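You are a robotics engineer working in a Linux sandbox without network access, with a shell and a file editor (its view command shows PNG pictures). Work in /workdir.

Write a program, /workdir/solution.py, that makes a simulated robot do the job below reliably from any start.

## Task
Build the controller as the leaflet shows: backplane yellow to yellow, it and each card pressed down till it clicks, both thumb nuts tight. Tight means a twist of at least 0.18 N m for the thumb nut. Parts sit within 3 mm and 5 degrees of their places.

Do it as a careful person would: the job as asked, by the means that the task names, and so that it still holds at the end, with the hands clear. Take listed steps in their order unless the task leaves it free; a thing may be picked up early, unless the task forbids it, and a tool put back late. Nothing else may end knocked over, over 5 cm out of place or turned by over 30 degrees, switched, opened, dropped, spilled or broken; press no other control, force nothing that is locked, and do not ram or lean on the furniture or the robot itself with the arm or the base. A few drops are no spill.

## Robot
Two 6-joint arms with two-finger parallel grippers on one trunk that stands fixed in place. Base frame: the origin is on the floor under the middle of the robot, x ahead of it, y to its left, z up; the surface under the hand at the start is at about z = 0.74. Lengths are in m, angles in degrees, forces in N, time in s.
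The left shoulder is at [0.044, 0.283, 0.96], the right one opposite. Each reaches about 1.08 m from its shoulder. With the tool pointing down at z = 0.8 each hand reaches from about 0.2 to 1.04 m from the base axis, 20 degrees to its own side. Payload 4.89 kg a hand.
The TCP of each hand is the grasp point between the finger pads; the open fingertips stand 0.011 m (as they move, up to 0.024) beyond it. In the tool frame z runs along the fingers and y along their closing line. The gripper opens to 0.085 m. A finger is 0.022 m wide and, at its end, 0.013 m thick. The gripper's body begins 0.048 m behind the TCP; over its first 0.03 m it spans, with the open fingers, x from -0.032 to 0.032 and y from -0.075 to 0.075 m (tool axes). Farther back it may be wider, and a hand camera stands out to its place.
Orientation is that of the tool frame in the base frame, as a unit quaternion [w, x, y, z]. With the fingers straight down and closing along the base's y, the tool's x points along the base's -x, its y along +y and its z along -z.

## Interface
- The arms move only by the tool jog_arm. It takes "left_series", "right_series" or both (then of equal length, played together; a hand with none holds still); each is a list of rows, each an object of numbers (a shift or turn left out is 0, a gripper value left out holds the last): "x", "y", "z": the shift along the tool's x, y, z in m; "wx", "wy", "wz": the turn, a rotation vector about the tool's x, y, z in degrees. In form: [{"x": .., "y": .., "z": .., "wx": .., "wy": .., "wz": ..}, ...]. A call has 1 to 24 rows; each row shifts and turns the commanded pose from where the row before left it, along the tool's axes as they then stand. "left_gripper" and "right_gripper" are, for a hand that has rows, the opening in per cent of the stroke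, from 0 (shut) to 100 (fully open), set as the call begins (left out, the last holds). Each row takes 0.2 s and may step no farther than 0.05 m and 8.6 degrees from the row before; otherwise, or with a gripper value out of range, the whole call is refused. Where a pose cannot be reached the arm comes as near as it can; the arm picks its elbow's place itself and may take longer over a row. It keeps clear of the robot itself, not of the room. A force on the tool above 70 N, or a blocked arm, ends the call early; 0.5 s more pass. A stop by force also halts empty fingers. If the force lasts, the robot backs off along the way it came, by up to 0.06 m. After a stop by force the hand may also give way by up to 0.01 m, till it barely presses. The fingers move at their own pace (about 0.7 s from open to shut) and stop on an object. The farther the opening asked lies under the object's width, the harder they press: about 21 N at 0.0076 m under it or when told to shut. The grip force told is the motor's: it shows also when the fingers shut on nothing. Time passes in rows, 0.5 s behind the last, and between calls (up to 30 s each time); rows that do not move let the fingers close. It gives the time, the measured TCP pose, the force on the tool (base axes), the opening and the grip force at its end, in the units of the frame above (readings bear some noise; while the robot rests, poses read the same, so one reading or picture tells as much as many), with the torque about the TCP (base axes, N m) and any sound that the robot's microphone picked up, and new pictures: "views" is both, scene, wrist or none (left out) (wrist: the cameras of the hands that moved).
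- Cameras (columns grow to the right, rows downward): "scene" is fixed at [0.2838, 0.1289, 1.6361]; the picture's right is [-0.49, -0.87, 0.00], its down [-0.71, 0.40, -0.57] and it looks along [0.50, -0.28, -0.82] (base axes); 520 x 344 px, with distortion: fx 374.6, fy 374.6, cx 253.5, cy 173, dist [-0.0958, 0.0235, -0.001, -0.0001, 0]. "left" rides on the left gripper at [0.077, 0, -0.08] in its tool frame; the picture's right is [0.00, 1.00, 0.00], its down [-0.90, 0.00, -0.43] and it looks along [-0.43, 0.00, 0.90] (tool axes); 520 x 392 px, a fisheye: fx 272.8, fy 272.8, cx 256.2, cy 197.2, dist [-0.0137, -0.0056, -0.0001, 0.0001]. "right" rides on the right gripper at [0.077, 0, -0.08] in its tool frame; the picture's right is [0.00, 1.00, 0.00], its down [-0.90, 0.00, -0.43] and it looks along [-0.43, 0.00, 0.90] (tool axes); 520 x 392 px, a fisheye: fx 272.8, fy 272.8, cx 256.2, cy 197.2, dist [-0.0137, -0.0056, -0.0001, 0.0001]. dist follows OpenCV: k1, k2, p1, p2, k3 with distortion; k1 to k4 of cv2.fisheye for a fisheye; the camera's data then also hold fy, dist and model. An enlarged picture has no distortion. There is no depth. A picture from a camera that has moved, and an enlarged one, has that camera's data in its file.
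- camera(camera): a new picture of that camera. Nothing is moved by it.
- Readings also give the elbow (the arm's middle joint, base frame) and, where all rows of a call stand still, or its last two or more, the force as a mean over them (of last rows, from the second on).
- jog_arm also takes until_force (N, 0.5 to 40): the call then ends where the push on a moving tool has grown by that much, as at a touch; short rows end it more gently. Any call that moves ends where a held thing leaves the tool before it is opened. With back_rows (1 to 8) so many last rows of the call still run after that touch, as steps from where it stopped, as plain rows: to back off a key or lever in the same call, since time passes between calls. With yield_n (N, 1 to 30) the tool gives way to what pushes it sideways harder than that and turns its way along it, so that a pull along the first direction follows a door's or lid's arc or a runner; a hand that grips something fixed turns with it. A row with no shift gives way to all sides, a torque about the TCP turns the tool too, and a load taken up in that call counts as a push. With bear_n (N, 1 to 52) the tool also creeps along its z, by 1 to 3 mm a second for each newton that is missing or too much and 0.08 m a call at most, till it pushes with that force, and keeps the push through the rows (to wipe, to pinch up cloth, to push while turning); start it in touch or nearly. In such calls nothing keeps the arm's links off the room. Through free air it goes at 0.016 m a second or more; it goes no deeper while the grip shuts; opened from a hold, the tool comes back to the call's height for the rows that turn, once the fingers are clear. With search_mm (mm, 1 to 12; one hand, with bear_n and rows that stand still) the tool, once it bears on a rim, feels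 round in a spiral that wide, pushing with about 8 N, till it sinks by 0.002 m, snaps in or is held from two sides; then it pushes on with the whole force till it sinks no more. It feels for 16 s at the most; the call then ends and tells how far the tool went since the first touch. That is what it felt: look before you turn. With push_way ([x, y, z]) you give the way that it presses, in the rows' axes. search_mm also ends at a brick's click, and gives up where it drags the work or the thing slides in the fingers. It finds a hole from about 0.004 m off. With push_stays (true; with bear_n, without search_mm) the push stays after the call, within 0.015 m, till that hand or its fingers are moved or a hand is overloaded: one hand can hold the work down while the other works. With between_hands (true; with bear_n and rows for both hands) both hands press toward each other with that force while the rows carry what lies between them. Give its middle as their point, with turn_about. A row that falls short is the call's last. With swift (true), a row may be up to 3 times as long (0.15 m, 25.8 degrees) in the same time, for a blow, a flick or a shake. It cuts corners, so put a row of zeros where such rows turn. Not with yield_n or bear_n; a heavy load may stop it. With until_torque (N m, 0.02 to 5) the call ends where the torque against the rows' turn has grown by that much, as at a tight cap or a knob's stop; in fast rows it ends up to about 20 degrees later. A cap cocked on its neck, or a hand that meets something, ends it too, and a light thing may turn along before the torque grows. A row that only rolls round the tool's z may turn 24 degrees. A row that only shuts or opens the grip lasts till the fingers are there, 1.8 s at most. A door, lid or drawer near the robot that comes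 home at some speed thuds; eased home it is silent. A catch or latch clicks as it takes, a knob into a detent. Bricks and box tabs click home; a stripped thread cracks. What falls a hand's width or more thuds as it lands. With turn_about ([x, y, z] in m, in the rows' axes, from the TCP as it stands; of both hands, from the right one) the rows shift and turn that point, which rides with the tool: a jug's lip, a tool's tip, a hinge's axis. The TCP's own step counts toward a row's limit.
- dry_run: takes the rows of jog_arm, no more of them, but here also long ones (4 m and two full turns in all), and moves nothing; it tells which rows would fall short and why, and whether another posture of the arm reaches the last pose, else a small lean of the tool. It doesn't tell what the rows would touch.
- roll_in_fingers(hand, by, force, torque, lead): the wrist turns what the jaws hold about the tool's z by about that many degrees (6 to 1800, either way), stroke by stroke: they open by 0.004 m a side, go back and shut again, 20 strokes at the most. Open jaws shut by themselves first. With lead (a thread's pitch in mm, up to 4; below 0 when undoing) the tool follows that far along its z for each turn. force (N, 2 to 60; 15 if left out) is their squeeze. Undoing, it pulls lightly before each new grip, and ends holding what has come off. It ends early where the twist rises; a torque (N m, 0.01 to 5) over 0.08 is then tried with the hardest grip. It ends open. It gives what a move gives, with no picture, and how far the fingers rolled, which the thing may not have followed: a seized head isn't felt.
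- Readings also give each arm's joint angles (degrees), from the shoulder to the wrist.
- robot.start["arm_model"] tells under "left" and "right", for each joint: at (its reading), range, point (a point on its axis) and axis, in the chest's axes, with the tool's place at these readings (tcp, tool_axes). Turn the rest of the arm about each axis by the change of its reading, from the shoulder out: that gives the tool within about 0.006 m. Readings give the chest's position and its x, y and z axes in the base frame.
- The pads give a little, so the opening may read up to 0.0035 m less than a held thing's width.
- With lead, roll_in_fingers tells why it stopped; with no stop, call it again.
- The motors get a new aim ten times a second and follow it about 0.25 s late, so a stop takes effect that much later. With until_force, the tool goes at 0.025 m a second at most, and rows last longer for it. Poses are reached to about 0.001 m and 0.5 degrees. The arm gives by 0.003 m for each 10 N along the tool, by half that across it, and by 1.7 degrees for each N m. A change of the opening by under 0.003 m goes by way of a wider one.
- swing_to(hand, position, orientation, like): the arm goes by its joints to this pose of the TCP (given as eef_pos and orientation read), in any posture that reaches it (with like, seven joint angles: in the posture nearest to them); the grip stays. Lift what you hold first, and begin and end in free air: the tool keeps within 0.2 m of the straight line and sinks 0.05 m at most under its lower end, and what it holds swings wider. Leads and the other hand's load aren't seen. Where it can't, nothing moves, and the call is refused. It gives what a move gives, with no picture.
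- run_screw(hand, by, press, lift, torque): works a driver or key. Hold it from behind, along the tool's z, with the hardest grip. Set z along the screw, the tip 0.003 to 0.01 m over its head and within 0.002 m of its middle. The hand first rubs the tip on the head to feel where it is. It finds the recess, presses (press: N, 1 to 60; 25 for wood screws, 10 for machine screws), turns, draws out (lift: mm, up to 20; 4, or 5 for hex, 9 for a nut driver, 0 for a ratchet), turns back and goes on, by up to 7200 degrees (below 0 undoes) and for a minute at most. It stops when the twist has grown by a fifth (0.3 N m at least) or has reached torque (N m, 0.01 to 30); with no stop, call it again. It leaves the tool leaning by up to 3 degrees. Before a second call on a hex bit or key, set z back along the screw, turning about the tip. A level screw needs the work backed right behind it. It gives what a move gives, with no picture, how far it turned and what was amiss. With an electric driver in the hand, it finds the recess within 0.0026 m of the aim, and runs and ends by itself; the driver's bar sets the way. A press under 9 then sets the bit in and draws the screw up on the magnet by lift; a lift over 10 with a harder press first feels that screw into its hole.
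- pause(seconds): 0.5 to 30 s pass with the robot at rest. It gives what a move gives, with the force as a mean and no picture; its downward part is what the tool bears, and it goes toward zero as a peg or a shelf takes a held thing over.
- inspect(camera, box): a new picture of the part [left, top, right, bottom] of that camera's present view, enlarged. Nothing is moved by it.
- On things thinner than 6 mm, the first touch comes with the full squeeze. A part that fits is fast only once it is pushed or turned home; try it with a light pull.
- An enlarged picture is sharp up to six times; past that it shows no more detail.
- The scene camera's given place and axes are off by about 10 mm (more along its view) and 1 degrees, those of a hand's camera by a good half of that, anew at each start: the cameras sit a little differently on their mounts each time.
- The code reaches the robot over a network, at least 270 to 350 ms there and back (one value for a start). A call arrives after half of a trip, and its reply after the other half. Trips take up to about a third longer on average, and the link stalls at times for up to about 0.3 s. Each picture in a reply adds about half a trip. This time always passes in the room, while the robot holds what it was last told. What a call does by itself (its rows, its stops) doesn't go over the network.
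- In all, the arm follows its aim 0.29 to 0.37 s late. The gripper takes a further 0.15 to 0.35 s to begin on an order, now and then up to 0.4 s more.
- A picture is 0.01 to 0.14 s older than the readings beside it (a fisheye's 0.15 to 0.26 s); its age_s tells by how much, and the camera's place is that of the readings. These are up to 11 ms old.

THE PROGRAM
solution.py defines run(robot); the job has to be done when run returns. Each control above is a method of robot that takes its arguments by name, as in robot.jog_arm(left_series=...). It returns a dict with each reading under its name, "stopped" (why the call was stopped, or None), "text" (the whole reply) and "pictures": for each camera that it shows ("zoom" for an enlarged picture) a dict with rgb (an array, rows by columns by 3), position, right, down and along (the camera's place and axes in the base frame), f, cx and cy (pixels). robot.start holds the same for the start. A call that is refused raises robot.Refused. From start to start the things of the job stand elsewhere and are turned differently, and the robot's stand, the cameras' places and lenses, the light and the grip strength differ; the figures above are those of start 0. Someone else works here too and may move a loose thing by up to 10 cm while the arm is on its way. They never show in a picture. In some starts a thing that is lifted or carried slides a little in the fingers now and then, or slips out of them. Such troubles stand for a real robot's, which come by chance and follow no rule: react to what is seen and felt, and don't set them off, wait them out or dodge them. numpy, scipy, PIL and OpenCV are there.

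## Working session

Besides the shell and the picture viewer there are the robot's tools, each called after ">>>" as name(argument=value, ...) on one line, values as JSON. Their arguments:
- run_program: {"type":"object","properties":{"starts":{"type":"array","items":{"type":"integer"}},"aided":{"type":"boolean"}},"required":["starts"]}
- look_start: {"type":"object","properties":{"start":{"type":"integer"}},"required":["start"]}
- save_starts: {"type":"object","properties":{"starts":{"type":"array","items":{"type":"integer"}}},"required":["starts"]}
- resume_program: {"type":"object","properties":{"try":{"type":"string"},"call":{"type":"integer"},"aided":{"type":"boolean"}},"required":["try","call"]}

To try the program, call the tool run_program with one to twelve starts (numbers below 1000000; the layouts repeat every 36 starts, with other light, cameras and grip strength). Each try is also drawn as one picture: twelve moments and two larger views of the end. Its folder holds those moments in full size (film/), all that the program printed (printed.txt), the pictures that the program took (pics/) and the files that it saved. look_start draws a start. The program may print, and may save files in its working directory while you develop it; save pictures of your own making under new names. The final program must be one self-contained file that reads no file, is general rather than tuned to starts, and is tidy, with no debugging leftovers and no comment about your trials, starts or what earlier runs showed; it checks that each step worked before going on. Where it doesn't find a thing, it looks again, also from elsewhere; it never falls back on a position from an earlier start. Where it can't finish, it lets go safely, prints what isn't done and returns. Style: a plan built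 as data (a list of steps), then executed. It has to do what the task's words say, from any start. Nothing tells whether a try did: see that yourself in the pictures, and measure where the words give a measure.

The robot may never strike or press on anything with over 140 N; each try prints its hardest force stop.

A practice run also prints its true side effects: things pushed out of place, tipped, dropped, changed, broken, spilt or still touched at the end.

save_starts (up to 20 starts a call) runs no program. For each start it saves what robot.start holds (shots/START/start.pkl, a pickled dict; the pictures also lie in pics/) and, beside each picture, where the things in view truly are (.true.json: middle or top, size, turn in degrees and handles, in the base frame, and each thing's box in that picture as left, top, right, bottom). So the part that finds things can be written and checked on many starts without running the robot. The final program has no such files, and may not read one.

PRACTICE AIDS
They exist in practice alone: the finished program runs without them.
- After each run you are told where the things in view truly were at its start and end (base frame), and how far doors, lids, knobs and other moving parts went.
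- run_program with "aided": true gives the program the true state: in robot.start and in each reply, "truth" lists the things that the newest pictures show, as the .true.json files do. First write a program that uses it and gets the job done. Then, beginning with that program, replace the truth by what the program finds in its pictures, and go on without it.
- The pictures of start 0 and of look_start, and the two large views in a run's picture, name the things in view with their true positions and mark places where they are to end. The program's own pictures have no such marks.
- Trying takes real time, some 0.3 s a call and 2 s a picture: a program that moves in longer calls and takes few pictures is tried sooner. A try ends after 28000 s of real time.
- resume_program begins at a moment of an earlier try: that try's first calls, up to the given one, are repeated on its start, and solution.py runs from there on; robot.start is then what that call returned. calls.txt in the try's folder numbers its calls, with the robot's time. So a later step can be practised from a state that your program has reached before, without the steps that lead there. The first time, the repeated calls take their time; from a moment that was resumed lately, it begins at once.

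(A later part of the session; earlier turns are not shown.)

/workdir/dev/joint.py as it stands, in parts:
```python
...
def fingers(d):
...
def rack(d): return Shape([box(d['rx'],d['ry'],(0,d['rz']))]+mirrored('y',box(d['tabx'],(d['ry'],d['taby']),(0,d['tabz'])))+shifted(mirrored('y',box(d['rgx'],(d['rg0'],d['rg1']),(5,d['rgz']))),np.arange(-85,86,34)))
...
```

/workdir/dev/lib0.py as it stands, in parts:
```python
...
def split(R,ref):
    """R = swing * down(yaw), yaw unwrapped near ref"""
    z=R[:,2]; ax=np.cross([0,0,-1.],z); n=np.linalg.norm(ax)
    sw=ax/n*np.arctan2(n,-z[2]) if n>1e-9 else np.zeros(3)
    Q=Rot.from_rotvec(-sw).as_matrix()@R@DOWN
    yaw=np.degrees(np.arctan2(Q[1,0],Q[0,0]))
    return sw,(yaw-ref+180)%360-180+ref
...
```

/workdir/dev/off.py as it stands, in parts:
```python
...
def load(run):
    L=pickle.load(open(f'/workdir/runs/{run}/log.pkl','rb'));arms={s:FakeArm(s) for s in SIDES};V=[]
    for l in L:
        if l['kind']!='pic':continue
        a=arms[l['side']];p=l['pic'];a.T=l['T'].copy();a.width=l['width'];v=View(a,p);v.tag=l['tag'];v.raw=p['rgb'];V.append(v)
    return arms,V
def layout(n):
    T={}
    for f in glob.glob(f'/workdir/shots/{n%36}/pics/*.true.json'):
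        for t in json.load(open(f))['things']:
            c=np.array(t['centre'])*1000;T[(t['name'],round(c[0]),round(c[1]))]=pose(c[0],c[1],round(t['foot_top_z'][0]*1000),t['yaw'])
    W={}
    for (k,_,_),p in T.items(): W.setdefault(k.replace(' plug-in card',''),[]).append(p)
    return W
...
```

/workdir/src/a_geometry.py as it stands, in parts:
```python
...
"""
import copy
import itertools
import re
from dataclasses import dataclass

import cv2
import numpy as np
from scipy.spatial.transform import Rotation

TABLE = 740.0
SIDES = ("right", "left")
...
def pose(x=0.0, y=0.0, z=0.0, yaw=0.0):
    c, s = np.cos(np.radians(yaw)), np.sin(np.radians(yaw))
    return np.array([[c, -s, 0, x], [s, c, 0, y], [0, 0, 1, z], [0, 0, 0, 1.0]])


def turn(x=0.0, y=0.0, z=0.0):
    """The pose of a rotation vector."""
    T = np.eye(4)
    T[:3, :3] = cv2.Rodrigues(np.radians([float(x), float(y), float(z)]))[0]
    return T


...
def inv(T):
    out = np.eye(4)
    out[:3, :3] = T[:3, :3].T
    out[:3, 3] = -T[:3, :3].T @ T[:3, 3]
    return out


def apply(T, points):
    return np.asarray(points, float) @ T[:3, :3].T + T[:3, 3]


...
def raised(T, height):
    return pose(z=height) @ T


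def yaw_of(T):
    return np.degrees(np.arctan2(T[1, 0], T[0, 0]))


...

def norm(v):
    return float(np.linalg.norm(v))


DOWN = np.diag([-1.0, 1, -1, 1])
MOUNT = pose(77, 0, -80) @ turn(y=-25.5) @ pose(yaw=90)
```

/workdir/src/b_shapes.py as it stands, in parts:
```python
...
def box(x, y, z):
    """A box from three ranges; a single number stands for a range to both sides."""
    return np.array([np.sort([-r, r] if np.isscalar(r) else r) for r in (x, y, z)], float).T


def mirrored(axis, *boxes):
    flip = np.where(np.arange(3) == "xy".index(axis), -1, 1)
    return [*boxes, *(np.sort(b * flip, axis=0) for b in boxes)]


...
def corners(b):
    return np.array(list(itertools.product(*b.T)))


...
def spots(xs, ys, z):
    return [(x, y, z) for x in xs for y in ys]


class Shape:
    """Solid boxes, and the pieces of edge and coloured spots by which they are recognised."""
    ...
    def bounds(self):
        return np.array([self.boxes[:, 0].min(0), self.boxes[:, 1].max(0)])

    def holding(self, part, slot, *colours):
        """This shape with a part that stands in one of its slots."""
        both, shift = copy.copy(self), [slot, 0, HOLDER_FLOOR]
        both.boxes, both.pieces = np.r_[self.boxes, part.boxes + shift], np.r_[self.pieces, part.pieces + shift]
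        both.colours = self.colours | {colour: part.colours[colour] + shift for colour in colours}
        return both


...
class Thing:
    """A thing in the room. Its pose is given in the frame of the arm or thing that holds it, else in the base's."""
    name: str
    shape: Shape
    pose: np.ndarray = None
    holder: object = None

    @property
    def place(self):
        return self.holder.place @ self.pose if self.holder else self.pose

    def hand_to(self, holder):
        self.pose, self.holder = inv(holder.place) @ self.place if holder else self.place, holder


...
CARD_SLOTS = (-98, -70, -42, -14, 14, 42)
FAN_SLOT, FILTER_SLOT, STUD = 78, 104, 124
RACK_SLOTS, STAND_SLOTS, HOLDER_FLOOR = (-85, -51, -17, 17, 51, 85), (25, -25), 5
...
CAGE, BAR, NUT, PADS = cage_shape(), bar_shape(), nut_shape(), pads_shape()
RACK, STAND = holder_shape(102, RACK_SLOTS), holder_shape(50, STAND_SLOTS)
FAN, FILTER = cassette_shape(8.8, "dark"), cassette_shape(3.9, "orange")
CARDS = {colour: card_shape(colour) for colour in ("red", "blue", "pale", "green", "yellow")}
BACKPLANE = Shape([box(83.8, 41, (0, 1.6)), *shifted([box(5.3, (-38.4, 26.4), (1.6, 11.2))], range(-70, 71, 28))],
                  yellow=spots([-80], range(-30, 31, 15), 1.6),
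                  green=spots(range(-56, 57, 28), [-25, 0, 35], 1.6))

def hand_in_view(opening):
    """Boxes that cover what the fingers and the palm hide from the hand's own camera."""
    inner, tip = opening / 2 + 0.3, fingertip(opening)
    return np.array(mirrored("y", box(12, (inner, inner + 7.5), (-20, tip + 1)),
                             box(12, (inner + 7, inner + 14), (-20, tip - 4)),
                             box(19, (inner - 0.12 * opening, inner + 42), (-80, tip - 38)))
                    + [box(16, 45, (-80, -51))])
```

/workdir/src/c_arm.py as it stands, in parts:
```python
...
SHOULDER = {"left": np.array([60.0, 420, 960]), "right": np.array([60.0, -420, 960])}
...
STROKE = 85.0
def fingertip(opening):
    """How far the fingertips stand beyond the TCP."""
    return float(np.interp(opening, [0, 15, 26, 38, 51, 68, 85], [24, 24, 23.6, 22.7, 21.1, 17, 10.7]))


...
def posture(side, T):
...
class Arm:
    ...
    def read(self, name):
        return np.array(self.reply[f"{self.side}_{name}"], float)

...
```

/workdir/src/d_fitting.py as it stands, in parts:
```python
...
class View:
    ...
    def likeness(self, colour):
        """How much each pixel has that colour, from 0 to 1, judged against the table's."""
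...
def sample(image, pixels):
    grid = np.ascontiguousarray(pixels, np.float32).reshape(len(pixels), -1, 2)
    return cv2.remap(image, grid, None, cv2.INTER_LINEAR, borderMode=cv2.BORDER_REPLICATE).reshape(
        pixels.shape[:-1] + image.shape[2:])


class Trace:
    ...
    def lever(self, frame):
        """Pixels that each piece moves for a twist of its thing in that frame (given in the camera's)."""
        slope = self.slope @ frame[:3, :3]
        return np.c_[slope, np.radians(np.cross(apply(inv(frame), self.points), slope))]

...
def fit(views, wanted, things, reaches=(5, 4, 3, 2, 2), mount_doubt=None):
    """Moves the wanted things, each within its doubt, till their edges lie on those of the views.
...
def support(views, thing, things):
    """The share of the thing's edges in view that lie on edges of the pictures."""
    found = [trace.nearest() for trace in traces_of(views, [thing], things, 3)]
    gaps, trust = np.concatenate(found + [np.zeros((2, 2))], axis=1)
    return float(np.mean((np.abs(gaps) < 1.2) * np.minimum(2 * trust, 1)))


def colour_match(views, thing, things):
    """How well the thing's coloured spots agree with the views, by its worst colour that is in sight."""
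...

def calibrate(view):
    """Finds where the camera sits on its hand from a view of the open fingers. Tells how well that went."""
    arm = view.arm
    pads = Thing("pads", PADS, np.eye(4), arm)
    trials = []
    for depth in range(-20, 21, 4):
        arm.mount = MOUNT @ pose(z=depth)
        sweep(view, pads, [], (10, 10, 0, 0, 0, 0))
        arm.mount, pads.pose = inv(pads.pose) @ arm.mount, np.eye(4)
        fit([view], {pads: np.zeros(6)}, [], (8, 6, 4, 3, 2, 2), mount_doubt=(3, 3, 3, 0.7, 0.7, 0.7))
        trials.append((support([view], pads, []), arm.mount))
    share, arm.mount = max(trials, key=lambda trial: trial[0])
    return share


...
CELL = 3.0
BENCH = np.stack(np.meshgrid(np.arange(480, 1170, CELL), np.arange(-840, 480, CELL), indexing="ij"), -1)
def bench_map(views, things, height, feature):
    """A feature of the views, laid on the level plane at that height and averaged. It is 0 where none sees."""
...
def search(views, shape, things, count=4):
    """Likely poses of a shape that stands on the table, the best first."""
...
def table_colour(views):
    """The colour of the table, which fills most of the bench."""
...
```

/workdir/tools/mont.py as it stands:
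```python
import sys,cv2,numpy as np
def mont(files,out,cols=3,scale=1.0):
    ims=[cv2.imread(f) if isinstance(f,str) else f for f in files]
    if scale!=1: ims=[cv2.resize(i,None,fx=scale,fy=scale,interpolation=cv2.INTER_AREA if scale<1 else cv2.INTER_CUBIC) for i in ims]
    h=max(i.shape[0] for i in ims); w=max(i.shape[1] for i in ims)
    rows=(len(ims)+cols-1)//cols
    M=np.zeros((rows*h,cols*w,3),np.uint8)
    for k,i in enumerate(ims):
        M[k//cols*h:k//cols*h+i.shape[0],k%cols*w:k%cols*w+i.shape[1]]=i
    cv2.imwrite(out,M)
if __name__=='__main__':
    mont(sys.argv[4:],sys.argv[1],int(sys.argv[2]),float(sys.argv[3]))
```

```bash
cd /workdir && python3 - <<'E'
p='src/a_geometry.py';s=open(p).read()
s=s.replace("import copy\nimport itertools","import copy\nimport functools\nimport itertools").replace("from scipy.spatial.transform","from scipy.optimize import linear_sum_assignment\nfrom scipy.spatial.transform")
s=s.replace('''def norm(v):
    return float(np.linalg.norm(v))
''','''def norm(v):
    return float(np.linalg.norm(v))


def cross(a, b):
    return np.array([a[1] * b[2] - a[2] * b[1], a[2] * b[0] - a[0] * b[2], a[0] * b[1] - a[1] * b[0]])
''')
open(p,'w').write(s)
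p='src/c_arm.py';s=open(p).read()
s=s.replace("np.cross(","cross(")
s=s.replace("    return float(np.interp(opening,","    return float(np.interp(opening,")
open(p,'w').write(s)
p='src/b_shapes.py';s=open(p).read()
s=s.replace('''

def hand_in_view''','''LOADED_RACK = functools.reduce(lambda rack, slot: rack.holding(CARDS["red"], slot), RACK_SLOTS, RACK)
LOADED_STAND = STAND.holding(FAN, STAND_SLOTS[0]).holding(FILTER, STAND_SLOTS[1], "orange")
FULL_CAGE = Shape([box(130, 58, (0, 60)), box(110, 50, (60, 90)), box(135, 24, (90, 112))])


def hand_in_view''').replace("1.6))\nLOADED","1.6))\nLOADED")
open(p,'w').write(s)
E
sed -n '/^BACKPLANE/,/^def hand_in/p' src/b_shapes.py
cat > src/e_planning.py <<'E'


# ---------------------------------------------------------------- room to move

OVERHEAD = TABLE + 140
BENCH_TOP = Thing("table", Shape([box(2000, 2000, (-50, 0))], spacing=4000), pose(z=TABLE))


def gap(boxes, others, frame):
    """The least distance between two sets of boxes, of which the second lies in that frame."""
    R = frame[:3, :3]
    half, other_half = (boxes[:, 1] - boxes[:, 0])[:, None] / 2, (others[:, 1] - others[:, 0]) / 2
    apart = apply(frame, others.mean(1)) - boxes.mean(1)[:, None]
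    along_own = np.abs(apart) - half - other_half @ np.abs(R).T
    along_other = np.abs(apart @ R) - other_half - half @ np.abs(R)
    return float(np.maximum(along_own.max(2), along_other.max(2)).min())


def clearance(boxes, frame, things):
    back = inv(frame)
    return min((gap(boxes, thing.shape.boxes, back @ thing.place) for thing in things), default=np.inf)


def finger_boxes(opening):
    inner, tip = opening / 2, fingertip(opening)
    return np.array(mirrored("y", box(7, (inner, inner + 7), (tip - 4, tip)),
                             box(11, (inner, inner + 13), (tip - 38, tip - 4))))


def hand_boxes(opening):
    inner, tip = opening / 2, fingertip(opening)
    return np.array([box(20, inner + 20, (-50, tip - 34)), box(15, inner + 38, (-50, tip - 42)),
                     box(20, 76, (-120, -42)), box(38, 45, (-240, -48)), box((-56, 102), 25, (-125, -72))])


def wrist_boxes(side, T):
    wrist, knuckle, end, elbow = posture(side, T).joints
    points = [wrist, knuckle, (knuckle + end) / 2, end, 0.8 * end + 0.2 * elbow]
    return np.array([[point - 56, point + 56] for point in points])


def has_room(side, T, opening, things, snug=()):
    """Whether the arm can take this pose. The fingers may come right up to the snug things."""
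    return (posture(side, T).possible
            and clearance(hand_boxes(opening), T, things + [BENCH_TOP]) > 4
            and clearance(finger_boxes(opening), T, [thing for thing in things if thing not in snug]) > 4
            and clearance(finger_boxes(opening), T, snug) > -1.5
            and clearance(wrist_boxes(side, T), np.eye(4), things + [BENCH_TOP]) > 10)


def strain(side, T, rise):
    """How near the arm is to its limits, at this pose and that much above it."""
    arms = posture(side, T), posture(side, raised(T, rise))
    if not all(arm.possible for arm in arms):
        return np.inf
    return max(0.25 * max(0, 45 - arm.spare) + 0.2 * max(0, abs(arm.roll) - 140) + 0.01 * abs(arm.roll) for arm in arms)


def passable(side, T, load, wall):
    """The pose nearest to T at which the hand and its load are over all things, within reach and off the wall."""
    bodies = [(np.r_[finger_boxes(0), hand_boxes(STROKE)], np.eye(4))] + [(t.shape.boxes, t.pose) for t in load]
    lowest = min(apply(T @ frame, corners(b))[:, 2].min() for boxes, frame in bodies for b in boxes)
    T = raised(T, max(0.0, OVERHEAD - lowest))
    for _ in range(60):
        if posture(side, T).spare > 9 and all(clearance(boxes, T @ frame, wall) > 6 for boxes, frame in bodies):
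            break
        back = (SHOULDER[side] - T[:3, 3])[:2]
        T = pose(*back * 4 / norm(back)) @ T
    return T
E
cat > src/f_plan.py <<'E'


# ---------------------------------------------------------------- the plan

@dataclass(frozen=True)
class Hold:
    """How a kind of thing is gripped."""
    grips: tuple        # x, y, z of the fingertips and yaw of the tool in the thing's frame, the best first
    width: float        # of the thing there
    opening: float      # of the fingers as they come
    release: float      # of the fingers as they go
    rise: float         # the way straight up that frees the thing
    lean: int           # the most that the tool may lean about its closing line
    spins: tuple = (0,)  # yaws that leave the thing as it was


@dataclass(frozen=True)
class Step:
    """A part and its seat in the cage."""
    name: str
    shape: Shape
    hold: Hold
    x: float
    z: float
    entry: float        # the height over the seat at which it begins to slide in
    finish: str         # "click", "rest" or "screw"


def either_way(*points):
    return tuple((*point, yaw) for point in points for yaw in (90, -90))


BY_CONNECTORS = Hold(either_way((0, -2, 2.8)), 38.3, 43, 43, 95, 25)
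BY_CARD_HANDLE = Hold(either_way((0, 0, 75)), 12.2, 26, 15.5, 90, 25)
BY_FAN_HANDLE = Hold(either_way((0, 0, 82)), 11.9, 26, 16, 95, 25)
BY_FILTER_SIDE = Hold(either_way((0, 24, 76), (0, -24, 76)), 7.9, 26, 12, 95, 25)
ACROSS_BAR = Hold(((-28, 0, 1, 0), (0, 0, 1, 0), (-55, 0, 1, 0)), 18.2, 30, 28, 25, 30, (0, 180))
ACROSS_NUT = Hold(((0, 0, 1.5, 0),), 26.6, 42, 40, 25, 50, tuple(range(0, 360, 20)))
BY_RAIL = Hold(tuple((x, y, 44, yaw) for x in (-14, 14) for y in (-52.2, 52.2) for yaw in (0, 180)),
               11.6, 28, 28, 25, 25)

PLAN = [
    Step("backplane", BACKPLANE, BY_CONNECTORS, -28, 11, 4, "click"),
    *(Step(f"{name} card", CARDS[name], BY_CARD_HANDLE, slot, 14.5, 38, "click")
      for name, slot in zip(("red", "blue", "white", "green", "green", "yellow"), CARD_SLOTS)),
    Step("air filter", FILTER, BY_FILTER_SIDE, FILTER_SLOT, 8, 51, "rest"),
    Step("fan cassette", FAN, BY_FAN_HANDLE, FAN_SLOT, 8, 51, "rest"),
    Step("retaining bar", BAR, ACROSS_BAR, 0, 102, 16, "rest"),
    *(Step("thumb nut", NUT, ACROSS_NUT, x, 118, 0, "screw") for x in (-STUD, STUD)),
]
E
sed -i 's/"pale"/"white"/g; s/pale=/white=/' src/b_shapes.py src/d_fitting.py; grep -n pale src/*.py
cat > src/g_bench.py <<'E'


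# ---------------------------------------------------------------- the bench

ON_TABLE = (5, 5, 0.7, 0.15, 0.15, 3)


def cells(points):
    """The indices in the maps of the bench of these points."""
    index = np.rint((points[..., :2] - BENCH[0, 0]) / CELL).astype(int)
    return tuple(np.moveaxis(np.clip(index, 0, np.array(BENCH.shape[:2]) - 1), -1, 0))


def covered(things, margin=0):
    """A map of the table under the things."""
    mask = np.zeros(BENCH.shape[:2], np.uint8)
    for thing in things:
        rows, columns = cells(apply(thing.place, corners(thing.shape.bounds + [[-margin], [margin]])))
        cv2.fillConvexPoly(mask, cv2.convexHull(np.c_[columns, rows].astype(np.int32)), 1)
    return mask > 0


def footprint(shape, inset=0):
    (x0, y0, _), (x1, y1, _) = shape.bounds + [[inset], [-inset]]
    return np.array(spots(np.linspace(x0, x1, 9), np.linspace(y0, y1, 3), 0))


def grasp_of(grip, lean, width):
    """The tool's pose with the lowest corner of the fingertips at the height of the grip."""
    x, y, z, yaw = grip
    c, s = np.cos(np.radians(lean)), abs(np.sin(np.radians(lean)))
    return pose(x, y, z + max(9 * c + 7 * s, 5 * c + 11 * s), yaw) @ DOWN @ turn(y=lean) @ pose(z=9 - fingertip(width))


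def leans_to(most):
    return range(-most, most + 1, 5)


@dataclass
class Move:
    """A way to take a thing to a goal: "carry" it, "drag" it in the grip or "rake" it with open fingers."""
    manner: str
    thing: Thing
    hold: Hold
    side: str
    spin: float
    grasp: np.ndarray
    effort: float
    goal: np.ndarray = None


class Bench:
    """What lies where, and how it can be reached."""

    def __init__(self):
        self.things, self.wall, self.table = [], [], None
        self.cage = Thing("cage", CAGE)
        self.sought = [self.cage, Thing("card rack", LOADED_RACK), Thing("cassette stand", LOADED_STAND),
                       *(Thing(step.name, step.shape) for step in PLAN if step.shape in (BACKPLANE, BAR, NUT))]

    def others(self, *things):
        """All but these things and what they hold."""
        return [other for other in self.things + self.wall if other not in things and other.holder not in things]

    def parts_for(self, step):
        return [thing for thing in self.things if thing.shape is step.shape and thing.holder is not self.cage]

    def loose(self):
        """The parts that lie on the table, each with its step."""
        return {thing: step for step in PLAN for thing in self.parts_for(step) if not thing.holder}

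    # ---- seeing

    def recognised(self, views, thing):
        things = self.others(thing) + [thing] + [part for part in self.things if part.holder is thing]
        return support(views, thing, things) > 0.5 and colour_match(views, thing, things) > 0.12

    def find(self, views, thing):
        """Searches the table for the thing. Tells whether it is there."""
        others, before = [other for other in self.others(thing) if other not in self.wall], thing.pose
        for score, thing.pose in search(views, thing.shape, others):
            if score > 0.6 and clearance(thing.shape.boxes, thing.pose, others) > -8:
                fit(views, {thing: ON_TABLE}, others + [thing], (7, 5, 4, 3, 2, 2))
                if self.recognised(views, thing):
                    return True
        thing.pose = before
        return False

    def survey(self, views):
        """Looks for all that is still sought, and maps the table once all is found."""
        for thing in list(self.sought):
            if self.find(views, thing):
                self.sought.remove(thing)
                self.things.append(thing)
                if thing.shape is LOADED_RACK:
                    self.unpack(views, thing, RACK, RACK_SLOTS, list(CARDS.values()))
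                elif thing.shape is LOADED_STAND:
                    self.unpack(views, thing, STAND, STAND_SLOTS, (FAN, FILTER))
        if not self.sought:
            self.map_table(views)

    def unpack(self, views, holder, shape, slots, kinds):
        """Tells by their colours which parts stand in the holder's slots, and which way they face."""
        steps = [step for step in PLAN if step.shape in kinds]
        places, trials = [pose(slot, 0, HOLDER_FLOOR) for slot in slots], []
        for holder.pose in [holder.pose] + [holder.pose @ pose(yaw=180)] * (shape is RACK):
            matches = np.array([[colour_match(views, Thing(step.name, step.shape, place, holder), self.things)
                                 for place in places] for step in steps])
            rows, columns = linear_sum_assignment(matches, maximize=True)
            trials.append((matches[rows, columns].sum(), holder.pose, columns))
        _, holder.pose, columns = max(trials, key=lambda trial: trial[0])
        holder.shape = shape
        self.things += [Thing(step.name, step.shape, places[k], holder) for step, k in zip(steps, columns)]

    def map_table(self, views):
        """Maps the free table, and takes whatever stands behind it, such as the leaflet, for a sloping wall."""
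        bare = bench_map(views, self.things, 0, lambda view, pixels: sample(view.likeness("bare"), pixels) - 0.4)
        foreign = ((bare < 0) & ~covered(self.things, 12)).astype(np.uint8)
        _, labels, stats, _ = cv2.connectedComponentsWithStats(cv2.morphologyEx(foreign, cv2.MORPH_OPEN, np.ones((3, 3))))
        foreign = (labels > 0) & (stats[labels, cv2.CC_STAT_AREA] > 250)
        labels = cv2.connectedComponents((~foreign).astype(np.uint8), connectivity=4)[1]
        self.table = labels == labels[cells(self.cage.pose[:3, 3])]
        self.table[np.cumsum(bare > 0.3, axis=0) == 0] = False
        behind, boxes = foreign & (np.cumsum(self.table, axis=0) > 80), []
        for first in range(0, behind.shape[1], 10):
            rows = np.flatnonzero(behind[:, first:first + 10].any(1))
            if len(rows):
                x, y = BENCH[rows[0], first]
                boxes += [box((x + back, x + 300), (y, y + 10 * CELL), (0, top))
                          for back, top in ((-4, 50), (25, 130), (70, 270))]
        self.wall = [Thing("wall", Shape(boxes, spacing=400), pose(z=TABLE))] if boxes else []

    # ---- reaching

    def fits(self, move, place, opening, things):
        """Whether the arm can hold the thing at that place."""
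        T, thing = place @ move.grasp, move.thing
        snug = [other for other in things if thing.holder and thing.holder in (other, other.holder)]
        if opening == move.hold.release and place[2, 3] > TABLE + 6:
            snug = [other for other in things if self.cage in (other, other.holder)]
        return posture(move.side, raised(T, move.hold.rise)).possible and has_room(move.side, T, opening, things, snug)

    def takes(self, thing, hold, lean, things, manner="carry"):
        """The ways to grip the thing where it lies, the easiest first."""
        moves = []
        for side, spin, (rank, grip), angle in itertools.product(SIDES, hold.spins, enumerate(hold.grips), leans_to(lean)):
            grasp = grasp_of(grip, angle, hold.width)
            effort = abs(angle) + 8 * rank * (hold is ACROSS_BAR)
            effort += strain(side, thing.place @ pose(yaw=spin) @ grasp, hold.rise)
            if effort < np.inf:
                moves.append(Move(manner, thing, hold, side, spin, grasp, effort))
        return (move for move in sorted(moves, key=lambda move: move.effort)
                if self.fits(move, thing.place @ pose(yaw=move.spin), hold.opening, things))

    def easiest(self, takes, goals, things):
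        """The easiest move that begins with one of the takes and ends at one of the goals."""
        moves = [replace(take, goal=goal, effort=take.effort + strain(take.side, goal @ take.grasp, take.hold.rise))
                 for take in takes for goal in goals]
        return next((move for move in sorted(moves, key=lambda move: move.effort)
                     if move.effort < np.inf and self.fits(move, move.goal, move.hold.release, things)), None)

    def seats(self, step):
        return [self.cage.pose @ pose(step.x, 0, step.z, spin) for spin in step.hold.spins]

    def route(self, part, step, later=False):
        """The move that takes the part straight to its seat, now or later, when the cage is full."""
        things = self.others(part)
        hold = replace(step.hold, grips=step.hold.grips[:1]) if step.shape is BAR else step.hold
        full = [Thing("cage", FULL_CAGE, self.cage.pose)] * (later and step.shape is not BACKPLANE)
        takes = self.takes(part, hold, 0 if step.shape is NUT else hold.lean, things + full)
        return self.easiest(itertools.islice(takes, 24), self.seats(step), things)

    def can_take(self, part, step):
        return any(self.takes(part, step.hold, step.hold.lean, self.others(part)))

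    # ---- making room

    def staging(self, part, step, keep_free=()):
        """The move that lays the part on a free spot from which it can go straight to its seat."""
        things = self.others(part) + list(keep_free)
        takes = list(itertools.islice(self.takes(part, step.hold, step.hold.lean, self.others(part)), 8))
        room = cv2.distanceTransform((self.table & ~covered(things)).astype(np.uint8), cv2.DIST_L2, 3) * CELL
        middles, candidates = BENCH[::7, ::7].reshape(-1, 2), []
        for yaw in range(0, 360, 360 if part.shape is NUT else 15) if takes else ():
            free = room[cells(middles[:, None] + apply(pose(yaw=yaw), footprint(part.shape))[:, :2])].min(1)
            reach = np.min([np.linalg.norm(middles - shoulder[:2], axis=1) for shoulder in SHOULDER.values()], 0)
            cost = np.linalg.norm(middles - part.pose[:2, 3], axis=1) + 12 * np.maximum(0, 60 - free)
            cost += 4 * np.maximum(0, reach - 820)
            candidates += [(cost[k], *middles[k], yaw) for k in np.flatnonzero((free > 24) & (reach < 900))]
        for _, x, y, yaw in sorted(candidates)[:600]:
            spot = pose(x, y, TABLE, yaw)
            move = self.easiest(takes, [spot @ pose(yaw=spin) for spin in step.hold.spins], things)
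            if move:
                with lying(part, spot):
                    if all(self.route(part, other, later=True) for other in PLAN if other.shape is part.shape):
                        return move
        return None

    def raking(self, bar, step):
        """The move that pulls the bar across the table to where it can be gripped."""
        things = self.others(bar)
        for pull, way in itertools.product(range(20, 160, 10), (1, -1)):
            swept = box(135, (-9 * way, (pull + 9) * way), (0, 10))
            goal = bar.pose @ pose(y=way * pull)
            if clearance(swept[None] + [0, 8 * way, 0], bar.pose, things) < 6:
                continue
            with lying(bar, goal @ pose(y=-6 * way)):
                if not self.can_take(bar, step):
                    continue
            hold = Hold(either_way((0, -28 * way, 1.5)), STROKE, STROKE, STROKE, 25, 40)
            move = self.easiest(self.takes(bar, hold, hold.lean, things, "rake"), [goal @ pose(y=8 * way)], things)
            if move:
                return move
        return None

    def cage_serves(self):
        """Whether, with the cage where it is, every part can be got into its seat."""
        for step in reversed(PLAN):
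            for part in self.parts_for(step)[:None if step.shape is not NUT else 1]:
                if part.holder:
                    if not self.route(part, step):
                        return False
                    continue
                with lying(part, self.seats(step)[0]):
                    hold = replace(step.hold, opening=step.hold.release)
                    if not any(self.takes(part, hold, 0 if step.shape is NUT else hold.lean, self.others(part))):
                        return False
        return all(self.can_take(part, step) or step.shape is BAR and self.raking(part, step)
                   for part, step in self.loose().items())

    def dragging(self):
        """The next move toward a place of the cage that serves: its drag, or that of a part out of its way."""
        cage, loose = self.cage, self.loose()
        fixed = self.others(cage, *loose)
        start, outline_box = cage.pose, cage.shape.bounds[None]
        shifts = sorted(itertools.product(range(-165, 166, 15), repeat=2), key=norm)[1:]
        least = min(8.0, clearance(outline_box, start, fixed) - 1)
        for overhang, shift in itertools.product((-10, 25), shifts):
            track = [Thing("track", Shape(outline_box, spacing=400), pose(*np.multiply(shift, share)) @ start)
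                     for share in (0.25, 0.5, 0.75, 1)]
            goal = track[-1].pose
            if (not self.table[cells(apply(goal, footprint(CAGE, overhang)))].all()
                    or min(clearance(outline_box, on.pose, fixed) for on in track) < least):
                continue
            blocking = [part for part in loose if clearance(part.shape.boxes, part.pose, track[-1:]) < 25
                        and clearance(part.shape.boxes, part.pose, track) < clearance(part.shape.boxes, part.pose, [cage])]
            with lying(cage, goal), self.without(blocking):
                if not self.cage_serves():
                    continue
            if blocking:
                with lying(cage, start):
                    move = self.staging(blocking[0], loose[blocking[0]], track)
            else:
                things = self.others(cage)
                move = self.easiest(self.takes(cage, BY_RAIL, BY_RAIL.lean, things, "drag"), [goal], things)
            if move:
                return move
        return None
E
```

```text
BACKPLANE = Shape([box(83.8, 41, (0, 1.6)), *shifted([box(5.3, (-38.4, 26.4), (1.6, 11.2))], range(-70, 71, 28))],
                  yellow=spots([-80], range(-30, 31, 15), 1.6),
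                  green=spots(range(-56, 57, 28), [-25, 0, 35], 1.6))
LOADED_RACK = functools.reduce(lambda rack, slot: rack.holding(CARDS["red"], slot), RACK_SLOTS, RACK)
LOADED_STAND = STAND.holding(FAN, STAND_SLOTS[0]).holding(FILTER, STAND_SLOTS[1], "orange")
FULL_CAGE = Shape([box(130, 58, (0, 60)), box(110, 50, (60, 90)), box(135, 24, (90, 112))])


def hand_in_view(opening):
```

```bash
cd /workdir && python3 - <<'E'
p='src/a_geometry.py';s=open(p).read()
s=s.replace("import copy\n","import contextlib\nimport copy\n").replace("import dataclass\n","import dataclass, replace\n")
open(p,'w').write(s)
p='src/b_shapes.py';s=open(p).read()
s=s.replace("    holder: object = None\n","    holder: object = None\n    step: object = None\n")
open(p,'w').write(s)
p='src/f_plan.py';s=open(p).read()
s=s.replace("((-28, 0, 1, 0), (0, 0, 1, 0), (-55, 0, 1, 0))","((-28, 0, 1, 0), (-50, 0, 1, 0))").replace(", the best first","")
s=s.replace('''or "screw"
''','''or "screw"

    @property
    def lean(self):
        return 0 if self.finish == "screw" else self.hold.lean
''')
open(p,'w').write(s)
p='src/g_bench.py';s=open(p).read()
s=s[:s.index("class Bench:")]
s=s.replace('''def leans_to(most):
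    return range(-most, most + 1, 5)


''','')
s+='''class Bench:
    """What lies where, and how it can be reached."""

    def __init__(self):
        self.cage = Thing("cage", CAGE)
        self.parts = [Thing(step.name, step.shape, step=step) for step in PLAN]
        self.sought = [self.cage, Thing("card rack", LOADED_RACK), Thing("cassette stand", LOADED_STAND),
                       *(part for part in self.parts if part.shape in (BACKPLANE, BAR, NUT))]
        self.things, self.wall, self.table = [], [], None

    def others(self, *things):
        return [other for other in self.things + self.wall if other not in things]

    def loose(self):
        return [thing for thing in self.things if thing.step and not thing.holder]

    def to_do(self):
        return [part for part in self.parts if part.holder is not self.cage]

    @contextlib.contextmanager
    def supposing(self, thing, place, without=()):
        before = thing.pose, self.things
        thing.pose, self.things = place, [other for other in self.things if other not in without]
        yield
        thing.pose, self.things = before

    # ---- seeing

    def find(self, views, thing):
        """Searches the table for the thing. Tells whether it is there."""
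        own = [part for part in self.things if part.holder is thing]
        others, before = self.others(thing, *own, *self.wall), thing.pose
        for score, thing.pose in search(views, thing.shape, others):
            if score > 0.6 and clearance(thing.shape.boxes, thing.pose, others) > -8:
                fit(views, {thing: ON_TABLE}, others + own + [thing], (7, 5, 4, 3, 2, 2))
                if recognised(views, thing, others + own + [thing]):
                    return True
        thing.pose = before
        return False

    def survey(self, views):
        """Looks for all that is still sought, and maps the table once all is found."""
        for thing in list(self.sought):
            if self.find(views, thing):
                self.sought.remove(thing)
                self.things.append(thing)
                if thing.shape is LOADED_RACK:
                    self.unpack(views, thing, RACK, RACK_SLOTS, list(CARDS.values()), (0, 180))
                elif thing.shape is LOADED_STAND:
                    self.unpack(views, thing, STAND, STAND_SLOTS, (FAN, FILTER), (0,))
        if not self.sought:
            self.map_table(views)

    def unpack(self, views, holder, empty, slots, kinds, spins):
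        """Tells by their colours which parts stand in the holder's slots, and which way they face."""
        parts = [part for part in self.parts if part.shape in kinds]
        places, trials = [pose(slot, 0, HOLDER_FLOOR) for slot in slots], []
        for holder.pose in [holder.pose @ pose(yaw=spin) for spin in spins]:
            matches = np.array([[colour_match(views, replace(part, pose=place, holder=holder), self.things)
                                 for place in places] for part in parts])
            rows, columns = linear_sum_assignment(matches, maximize=True)
            trials.append((matches[rows, columns].sum(), holder.pose, columns))
        _, holder.pose, columns = max(trials, key=lambda trial: trial[0])
        holder.shape = empty
        for part, column in zip(parts, columns):
            part.pose, part.holder = places[column], holder
        self.things += parts

    def map_table(self, views):
        """Maps the free table, and takes whatever stands behind it, such as the leaflet, for a sloping wall."""
        bare = bench_map(views, self.things, 0, lambda view, pixels: sample(view.likeness("bare"), pixels) - 0.4)
        foreign = ((bare < 0) & ~covered(self.things, 12)).astype(np.uint8)
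        foreign = cv2.morphologyEx(foreign, cv2.MORPH_OPEN, np.ones((3, 3)))
        _, labels, stats, _ = cv2.connectedComponentsWithStats(foreign)
        foreign = (labels > 0) & (stats[labels, cv2.CC_STAT_AREA] > 250)
        labels = cv2.connectedComponents((~foreign).astype(np.uint8), connectivity=4)[1]
        self.table = (labels == labels[cells(self.cage.pose[:3, 3])]) & (np.cumsum(bare > 0.3, axis=0) > 0)
        behind, boxes = foreign & (np.cumsum(self.table, axis=0) > 80), []
        for first in range(0, behind.shape[1], 10):
            rows = np.flatnonzero(behind[:, first:first + 10].any(1))
            if len(rows):
                x, y = BENCH[rows[0], first]
                boxes += [box((x + back, x + 300), (y, y + 10 * CELL), (0, top))
                          for back, top in ((-4, 50), (25, 130), (70, 270))]
        self.wall = [Thing("wall", Shape(boxes, spacing=400), pose(z=TABLE))] if boxes else []

    # ---- reaching

    def fits(self, move, place, opening, things):
        """Whether the arm can hold the thing at that place. In a slot or a seat the fingers have less room."""
        T = place @ move.grasp
        return (posture(move.side, raised(T, move.hold.rise)).possible
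                and has_room(move.side, T, opening, things, 4 if place[2, 3] < TABLE + 3 else -1.5))

    def takes(self, thing, hold, lean, things, manner="carry"):
        """The ways to grip the thing where it lies, the easiest first."""
        moves = []
        for side, spin, grip, angle in itertools.product(SIDES, hold.spins, hold.grips, range(-lean, lean + 1, 5)):
            grasp = grasp_of(grip, angle, hold.width)
            effort = abs(angle) + 0.4 * abs(grip[0]) + strain(side, thing.place @ pose(yaw=spin) @ grasp, hold.rise)
            if effort < np.inf:
                moves.append(Move(manner, thing, hold, side, spin, grasp, effort))
        return (move for move in sorted(moves, key=lambda move: move.effort)
                if self.fits(move, thing.place @ pose(yaw=move.spin), hold.opening, things))

    def easiest(self, takes, goal, things):
        """The easiest move that begins with one of the takes and ends at the goal."""
        moves = [replace(take, goal=end, effort=take.effort + strain(take.side, end @ take.grasp, take.hold.rise))
                 for take in takes for end in (goal @ pose(yaw=spin) for spin in take.hold.spins)]
        return next((move for move in sorted(moves, key=lambda move: move.effort)
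                     if move.effort < np.inf and self.fits(move, move.goal, move.hold.release, things)), None)

    def seat(self, part):
        return self.cage.pose @ pose(part.step.x, 0, part.step.z)

    def route(self, part, later=False):
        """The move that takes the part straight to its seat, now or later, when the cage is full."""
        things = self.others(part)
        full = [Thing("cage", FULL_CAGE, self.cage.pose)] if later and part is not self.parts[0] else []
        takes = self.takes(part, part.step.hold, part.step.lean, things + full)
        return self.easiest(takes, self.seat(part), things)

    def can_take(self, part):
        return any(self.takes(part, part.step.hold, part.step.hold.lean, self.others(part)))

    def can_seat(self, part):
        if part.holder:
            return bool(self.route(part))
        seated, hold = replace(part, pose=self.seat(part)), replace(part.step.hold, opening=part.step.hold.release)
        return any(self.takes(seated, hold, part.step.lean, self.others(part)))

    def cage_serves(self):
        """Whether, with the cage where it is, all parts can be got at and got into their seats."""
        return (all(self.can_seat(part) for part in reversed(self.to_do()))
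                and all(self.can_take(part) or self.raking(part) for part in self.loose()))

    # ---- making room

    def staging(self, part, keep_free=()):
        """The move that lays a loose part on a free spot from which it can go straight to its seat."""
        things = self.others(part) + list(keep_free)
        takes = list(itertools.islice(self.takes(part, part.step.hold, part.step.hold.lean, self.others(part)), 8))
        room = cv2.distanceTransform((self.table & ~covered(things)).astype(np.uint8), cv2.DIST_L2, 3) * CELL
        middles, candidates = BENCH[::6, ::6].reshape(-1, 2), []
        reach = np.min([np.linalg.norm(middles - shoulder[:2], axis=1) for shoulder in SHOULDER.values()], 0)
        effort = np.linalg.norm(middles - part.pose[:2, 3], axis=1) + 4 * np.maximum(0, reach - 820)
        for yaw in range(0, part.step.hold.spins[1:2] and part.step.hold.spins[1] or 360, 20) if takes else ():
            free = room[cells(middles[:, None] + apply(pose(yaw=yaw), footprint(part.shape))[:, :2])].min(1)
            candidates += [(effort[k] + 12 * max(0, 55 - free[k]), *middles[k], yaw)
                           for k in np.flatnonzero((free > 24) & (reach < 900))]
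        for _, x, y, yaw in sorted(candidates)[:800]:
            move = self.easiest(takes, pose(x, y, TABLE, yaw), things)
            if move:
                with self.supposing(part, move.goal):
                    if keep_free or self.route(part, later=True):
                        return move
        return None

    def raking(self, part):
        """The move that pulls the bar across the table to where it can be gripped."""
        things = self.others(part)
        for pull, way in itertools.product(range(20, 160, 10), (1, -1)) if part.shape is BAR else ():
            if clearance(box(135, (15 * way, (pull + 9) * way), (0, 10))[None], part.pose, things) < 8:
                continue
            with self.supposing(part, part.pose @ pose(y=(pull - 8) * way)):
                if not self.can_take(part):
                    continue
            hold = Hold(either_way((0, -28 * way, 1.5)), STROKE, STROKE, STROKE, 25, 40)
            takes = self.takes(part, hold, hold.lean, things, "rake")
            move = self.easiest(takes, part.pose @ pose(y=(pull + 8) * way), things)
            if move:
                return move
        return None

    def dragging(self):
        """The next move toward a place of the cage that serves: its drag, or that of a part out of its way."""
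        cage, loose = self.cage, self.loose()
        fixed = [thing for thing in self.others(cage, *loose) if thing.holder is not cage]
        block = Thing("cage", Shape([CAGE.bounds], spacing=400), cage.pose)
        least = min(8.0, clearance(block.shape.boxes, cage.pose, fixed) - 1)
        shifts = sorted(itertools.product(range(-165, 166, 15), repeat=2), key=norm)[1:]
        for overhang, shift in itertools.product((-10, 25), shifts):
            track = [replace(block, pose=pose(*np.multiply(shift, share)) @ cage.pose) for share in (1, 0.7, 0.4, 0.1)]
            if (not self.table[cells(apply(track[0].pose, footprint(CAGE, overhang)))].all()
                    or min(clearance(block.shape.boxes, on.pose, fixed) for on in track) < least):
                continue
            blocking = [part for part in loose if clearance(part.shape.boxes, part.pose, track)
                        < min(18, clearance(part.shape.boxes, part.pose, [block]) - 1)]
            with self.supposing(cage, track[0].pose, without=blocking):
                if not self.cage_serves():
                    continue
            takes = self.takes(cage, BY_RAIL, BY_RAIL.lean, self.others(cage), "drag")
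            move = self.easiest(takes, track[0].pose, fixed)
            move = move and blocking and self.staging(blocking[0], track) or not blocking and move
            if move:
                return move
        return None

    def preparation(self):
        """The next move that has to be made before the cage is filled, if any."""
        if not self.cage_serves():
            return self.dragging()
        moves = (self.staging(part) or self.raking(part) for part in self.loose() if not self.route(part, later=True))
        return next(filter(None, moves), None)
'''
s=s.replace('''        thing.pose, self.things = place, [other for other in self.things if other not in without]
        yield
        thing.pose, self.things = before
''','''        thing.pose, self.things = place, [other for other in self.things if other not in without]
        try:
            yield
        finally:
            thing.pose, self.things = before
''')
open(p,'w').write(s)
p='src/e_planning.py';s=open(p).read()
old=s[s.index("def has_room"):s.index("def strain")]
s=s.replace(old,'''def has_room(side, T, opening, things, finger_room):
    """Whether the arm can take this pose."""
    return (posture(side, T).possible
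            and clearance(hand_boxes(opening), T, things + [BENCH_TOP]) > 4
            and clearance(finger_boxes(opening), T, things) > finger_room
            and clearance(wrist_boxes(side, T), np.eye(4), things + [BENCH_TOP]) > 10)


''')
open(p,'w').write(s)
p='src/d_fitting.py';s=open(p).read()
s=s.replace('''def calibrate(view):''','''def recognised(views, thing, things):
    return support(views, thing, things) > 0.5 and colour_match(views, thing, things) > 0.12


def calibrate(view):''')
open(p,'w').write(s)
E
cat > /tmp/t4.py <<'E'
exec(open('/workdir/dev/off.py').read())
for run in (sorted(glob.glob('/workdir/runs/021_*'))+sorted(glob.glob('/workdir/runs/020_*')))[int(sys.argv[1])::2]:
    run=run.split('/')[-1];arms,V=load(run);n=int(run.split('start')[1]);W=layout(n)
    S=[v for v in V if v.tag=='survey']
    for a in arms.values():
        calibrate([v for v in V if v.arm is a and v.tag=='fing'][0]);a.table_colour=table_colour([v for v in S if v.arm is a])
    b=Bench();b.survey(S)
    print(run,[t.name for t in b.sought],[(p.name[:3],int(p.pose[0,3]),round(yaw_of(p.place))) for p in b.parts if p.holder],flush=True)
    pickle.dump(dict(table=b.table,wall=[w.shape.boxes for w in b.wall],things=[(t.name,t.place) for t in b.things]),open(f'/workdir/dev/map{n%36}.pkl','wb'))
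    im=np.dstack([b.table*150]*3).astype('uint8');im[covered(b.things)]=(0,200,0)
    for w in b.wall:
        for bx in w.shape.boxes[::3]: im[covered([Thing('',Shape([bx]),pose())])]//=np.array([3,3,1],'uint8')
        for bx in w.shape.boxes[::3]: im[covered([Thing('',Shape([bx]),pose())]),2]=200
    im=im[::-1,::-1].copy();cv2.putText(im,str(n),(4,220),0,.5,(0,255,255));cv2.imwrite(f'/tmp/m{n:03}.png',im)
E
export OMP_NUM_THREADS=1 OPENBLAS_NUM_THREADS=1; time (python3 /tmp/t4.py 0 > /tmp/o0 2>&1 & python3 /tmp/t4.py 1 > /tmp/o1 2>&1; wait); cat /tmp/o0 /tmp/o1; python3 tools/mont.py v/a.png 4 0.7 /tmp/m???.png
```

```text
021_start110 [] [('red', 17, -91), ('blu', -85, -91), ('whi', 85, -91), ('gre', -51, -91), ('gre', 51, -91), ('yel', -17, -91), ('air', -25, -90), ('fan', 25, -90)]
021_start112 [] [('red', 17, -90), ('blu', -85, -90), ('whi', 85, -90), ('gre', 51, -90), ('gre', -51, -90), ('yel', -17, -90), ('air', -25, -90), ('fan', 25, -90)]
021_start117 [] [('red', 17, -90), ('blu', -85, -90), ('whi', 85, -90), ('gre', -51, -90), ('gre', 51, -90), ('yel', -17, -90), ('air', -25, -89), ('fan', 25, -89)]
021_start126 [] [('red', 17, -90), ('blu', -85, -90), ('whi', 85, -90), ('gre', 51, -90), ('gre', -51, -90), ('yel', -17, -90), ('air', -25, -90), ('fan', 25, -90)]
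021_start129 [] [('red', 17, -90), ('blu', -85, -90), ('whi', 85, -90), ('gre', -51, -90), ('gre', 51, -90), ('yel', -17, -90), ('air', -25, -90), ('fan', 25, -90)]
021_start136 [] [('red', 17, -90), ('blu', -85, -90), ('whi', 85, -90), ('gre', -51, -90), ('gre', 51, -90), ('yel', -17, -90), ('air', -25, -90), ('fan', 25, -90)]
020_start12 [] [('red', 17, -90), ('blu', -85, -90), ('whi', 85, -90), ('gre', -51, -90), ('gre', 51, -90), ('yel', -17, -90), ('air', -25, -90), ('fan', 25, -90)]
020_start5 [] [('red', 17, -90), ('blu', -85, -90), ('whi', 85, -90), ('gre', -51, -90), ('gre', 51, -90), ('yel', -17, -90), ('air', -25, -90), ('fan', 25, -90)]
021_start111 [] [('red', 17, -90), ('blu', -85, -90), ('whi', 85, -90), ('gre', -51, -90), ('gre', 51, -90), ('yel', -17, -90), ('air', -25, -90), ('fan', 25, -90)]
021_start116 [] [('red', 17, -90), ('blu', -85, -90), ('whi', 85, -90), ('gre', -51, -90), ('gre', 51, -90), ('yel', -17, -90), ('air', -25, -90), ('fan', 25, -90)]
021_start118 [] [('red', 17, -90), ('blu', -85, -90), ('whi', 85, -90), ('gre', -51, -90), ('gre', 51, -90), ('yel', -17, -90), ('air', -25, -90), ('fan', 25, -90)]
021_start128 [] [('red', 17, -90), ('blu', -85, -90), ('whi', 85, -90), ('gre', -51, -90), ('gre', 51, -90), ('yel', -17, -90), ('air', -25, -90), ('fan', 25, -90)]
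021_start131 [] [('red', 17, -90), ('blu', -85, -90), ('whi', 85, -90), ('gre', 51, -90), ('gre', -51, -90), ('yel', -17, -90), ('air', -25, -90), ('fan', 25, -90)]
021_start138 [] [('red', 17, -90), ('blu', -85, -90), ('whi', 85, -90), ('gre', -51, -90), ('gre', 51, -90), ('yel', -17, -90), ('air', -25, -90), ('fan', 25, -90)]
020_start2 [] [('red', 17, -90), ('blu', -85, -90), ('whi', 85, -90), ('gre', -51, -90), ('gre', 51, -90), ('yel', -17, -90), ('air', -25, -90), ('fan', 25, -90)]
020_start7 [] [('red', 17, -90), ('blu', -85, -90), ('whi', 85, -90), ('gre', -51, -90), ('gre', 51, -90), ('yel', -17, -90), ('air', -25, -90), ('fan', 25, -90)]
real	5m14.096s
user	9m40.234s
sys	0m12.580s
```

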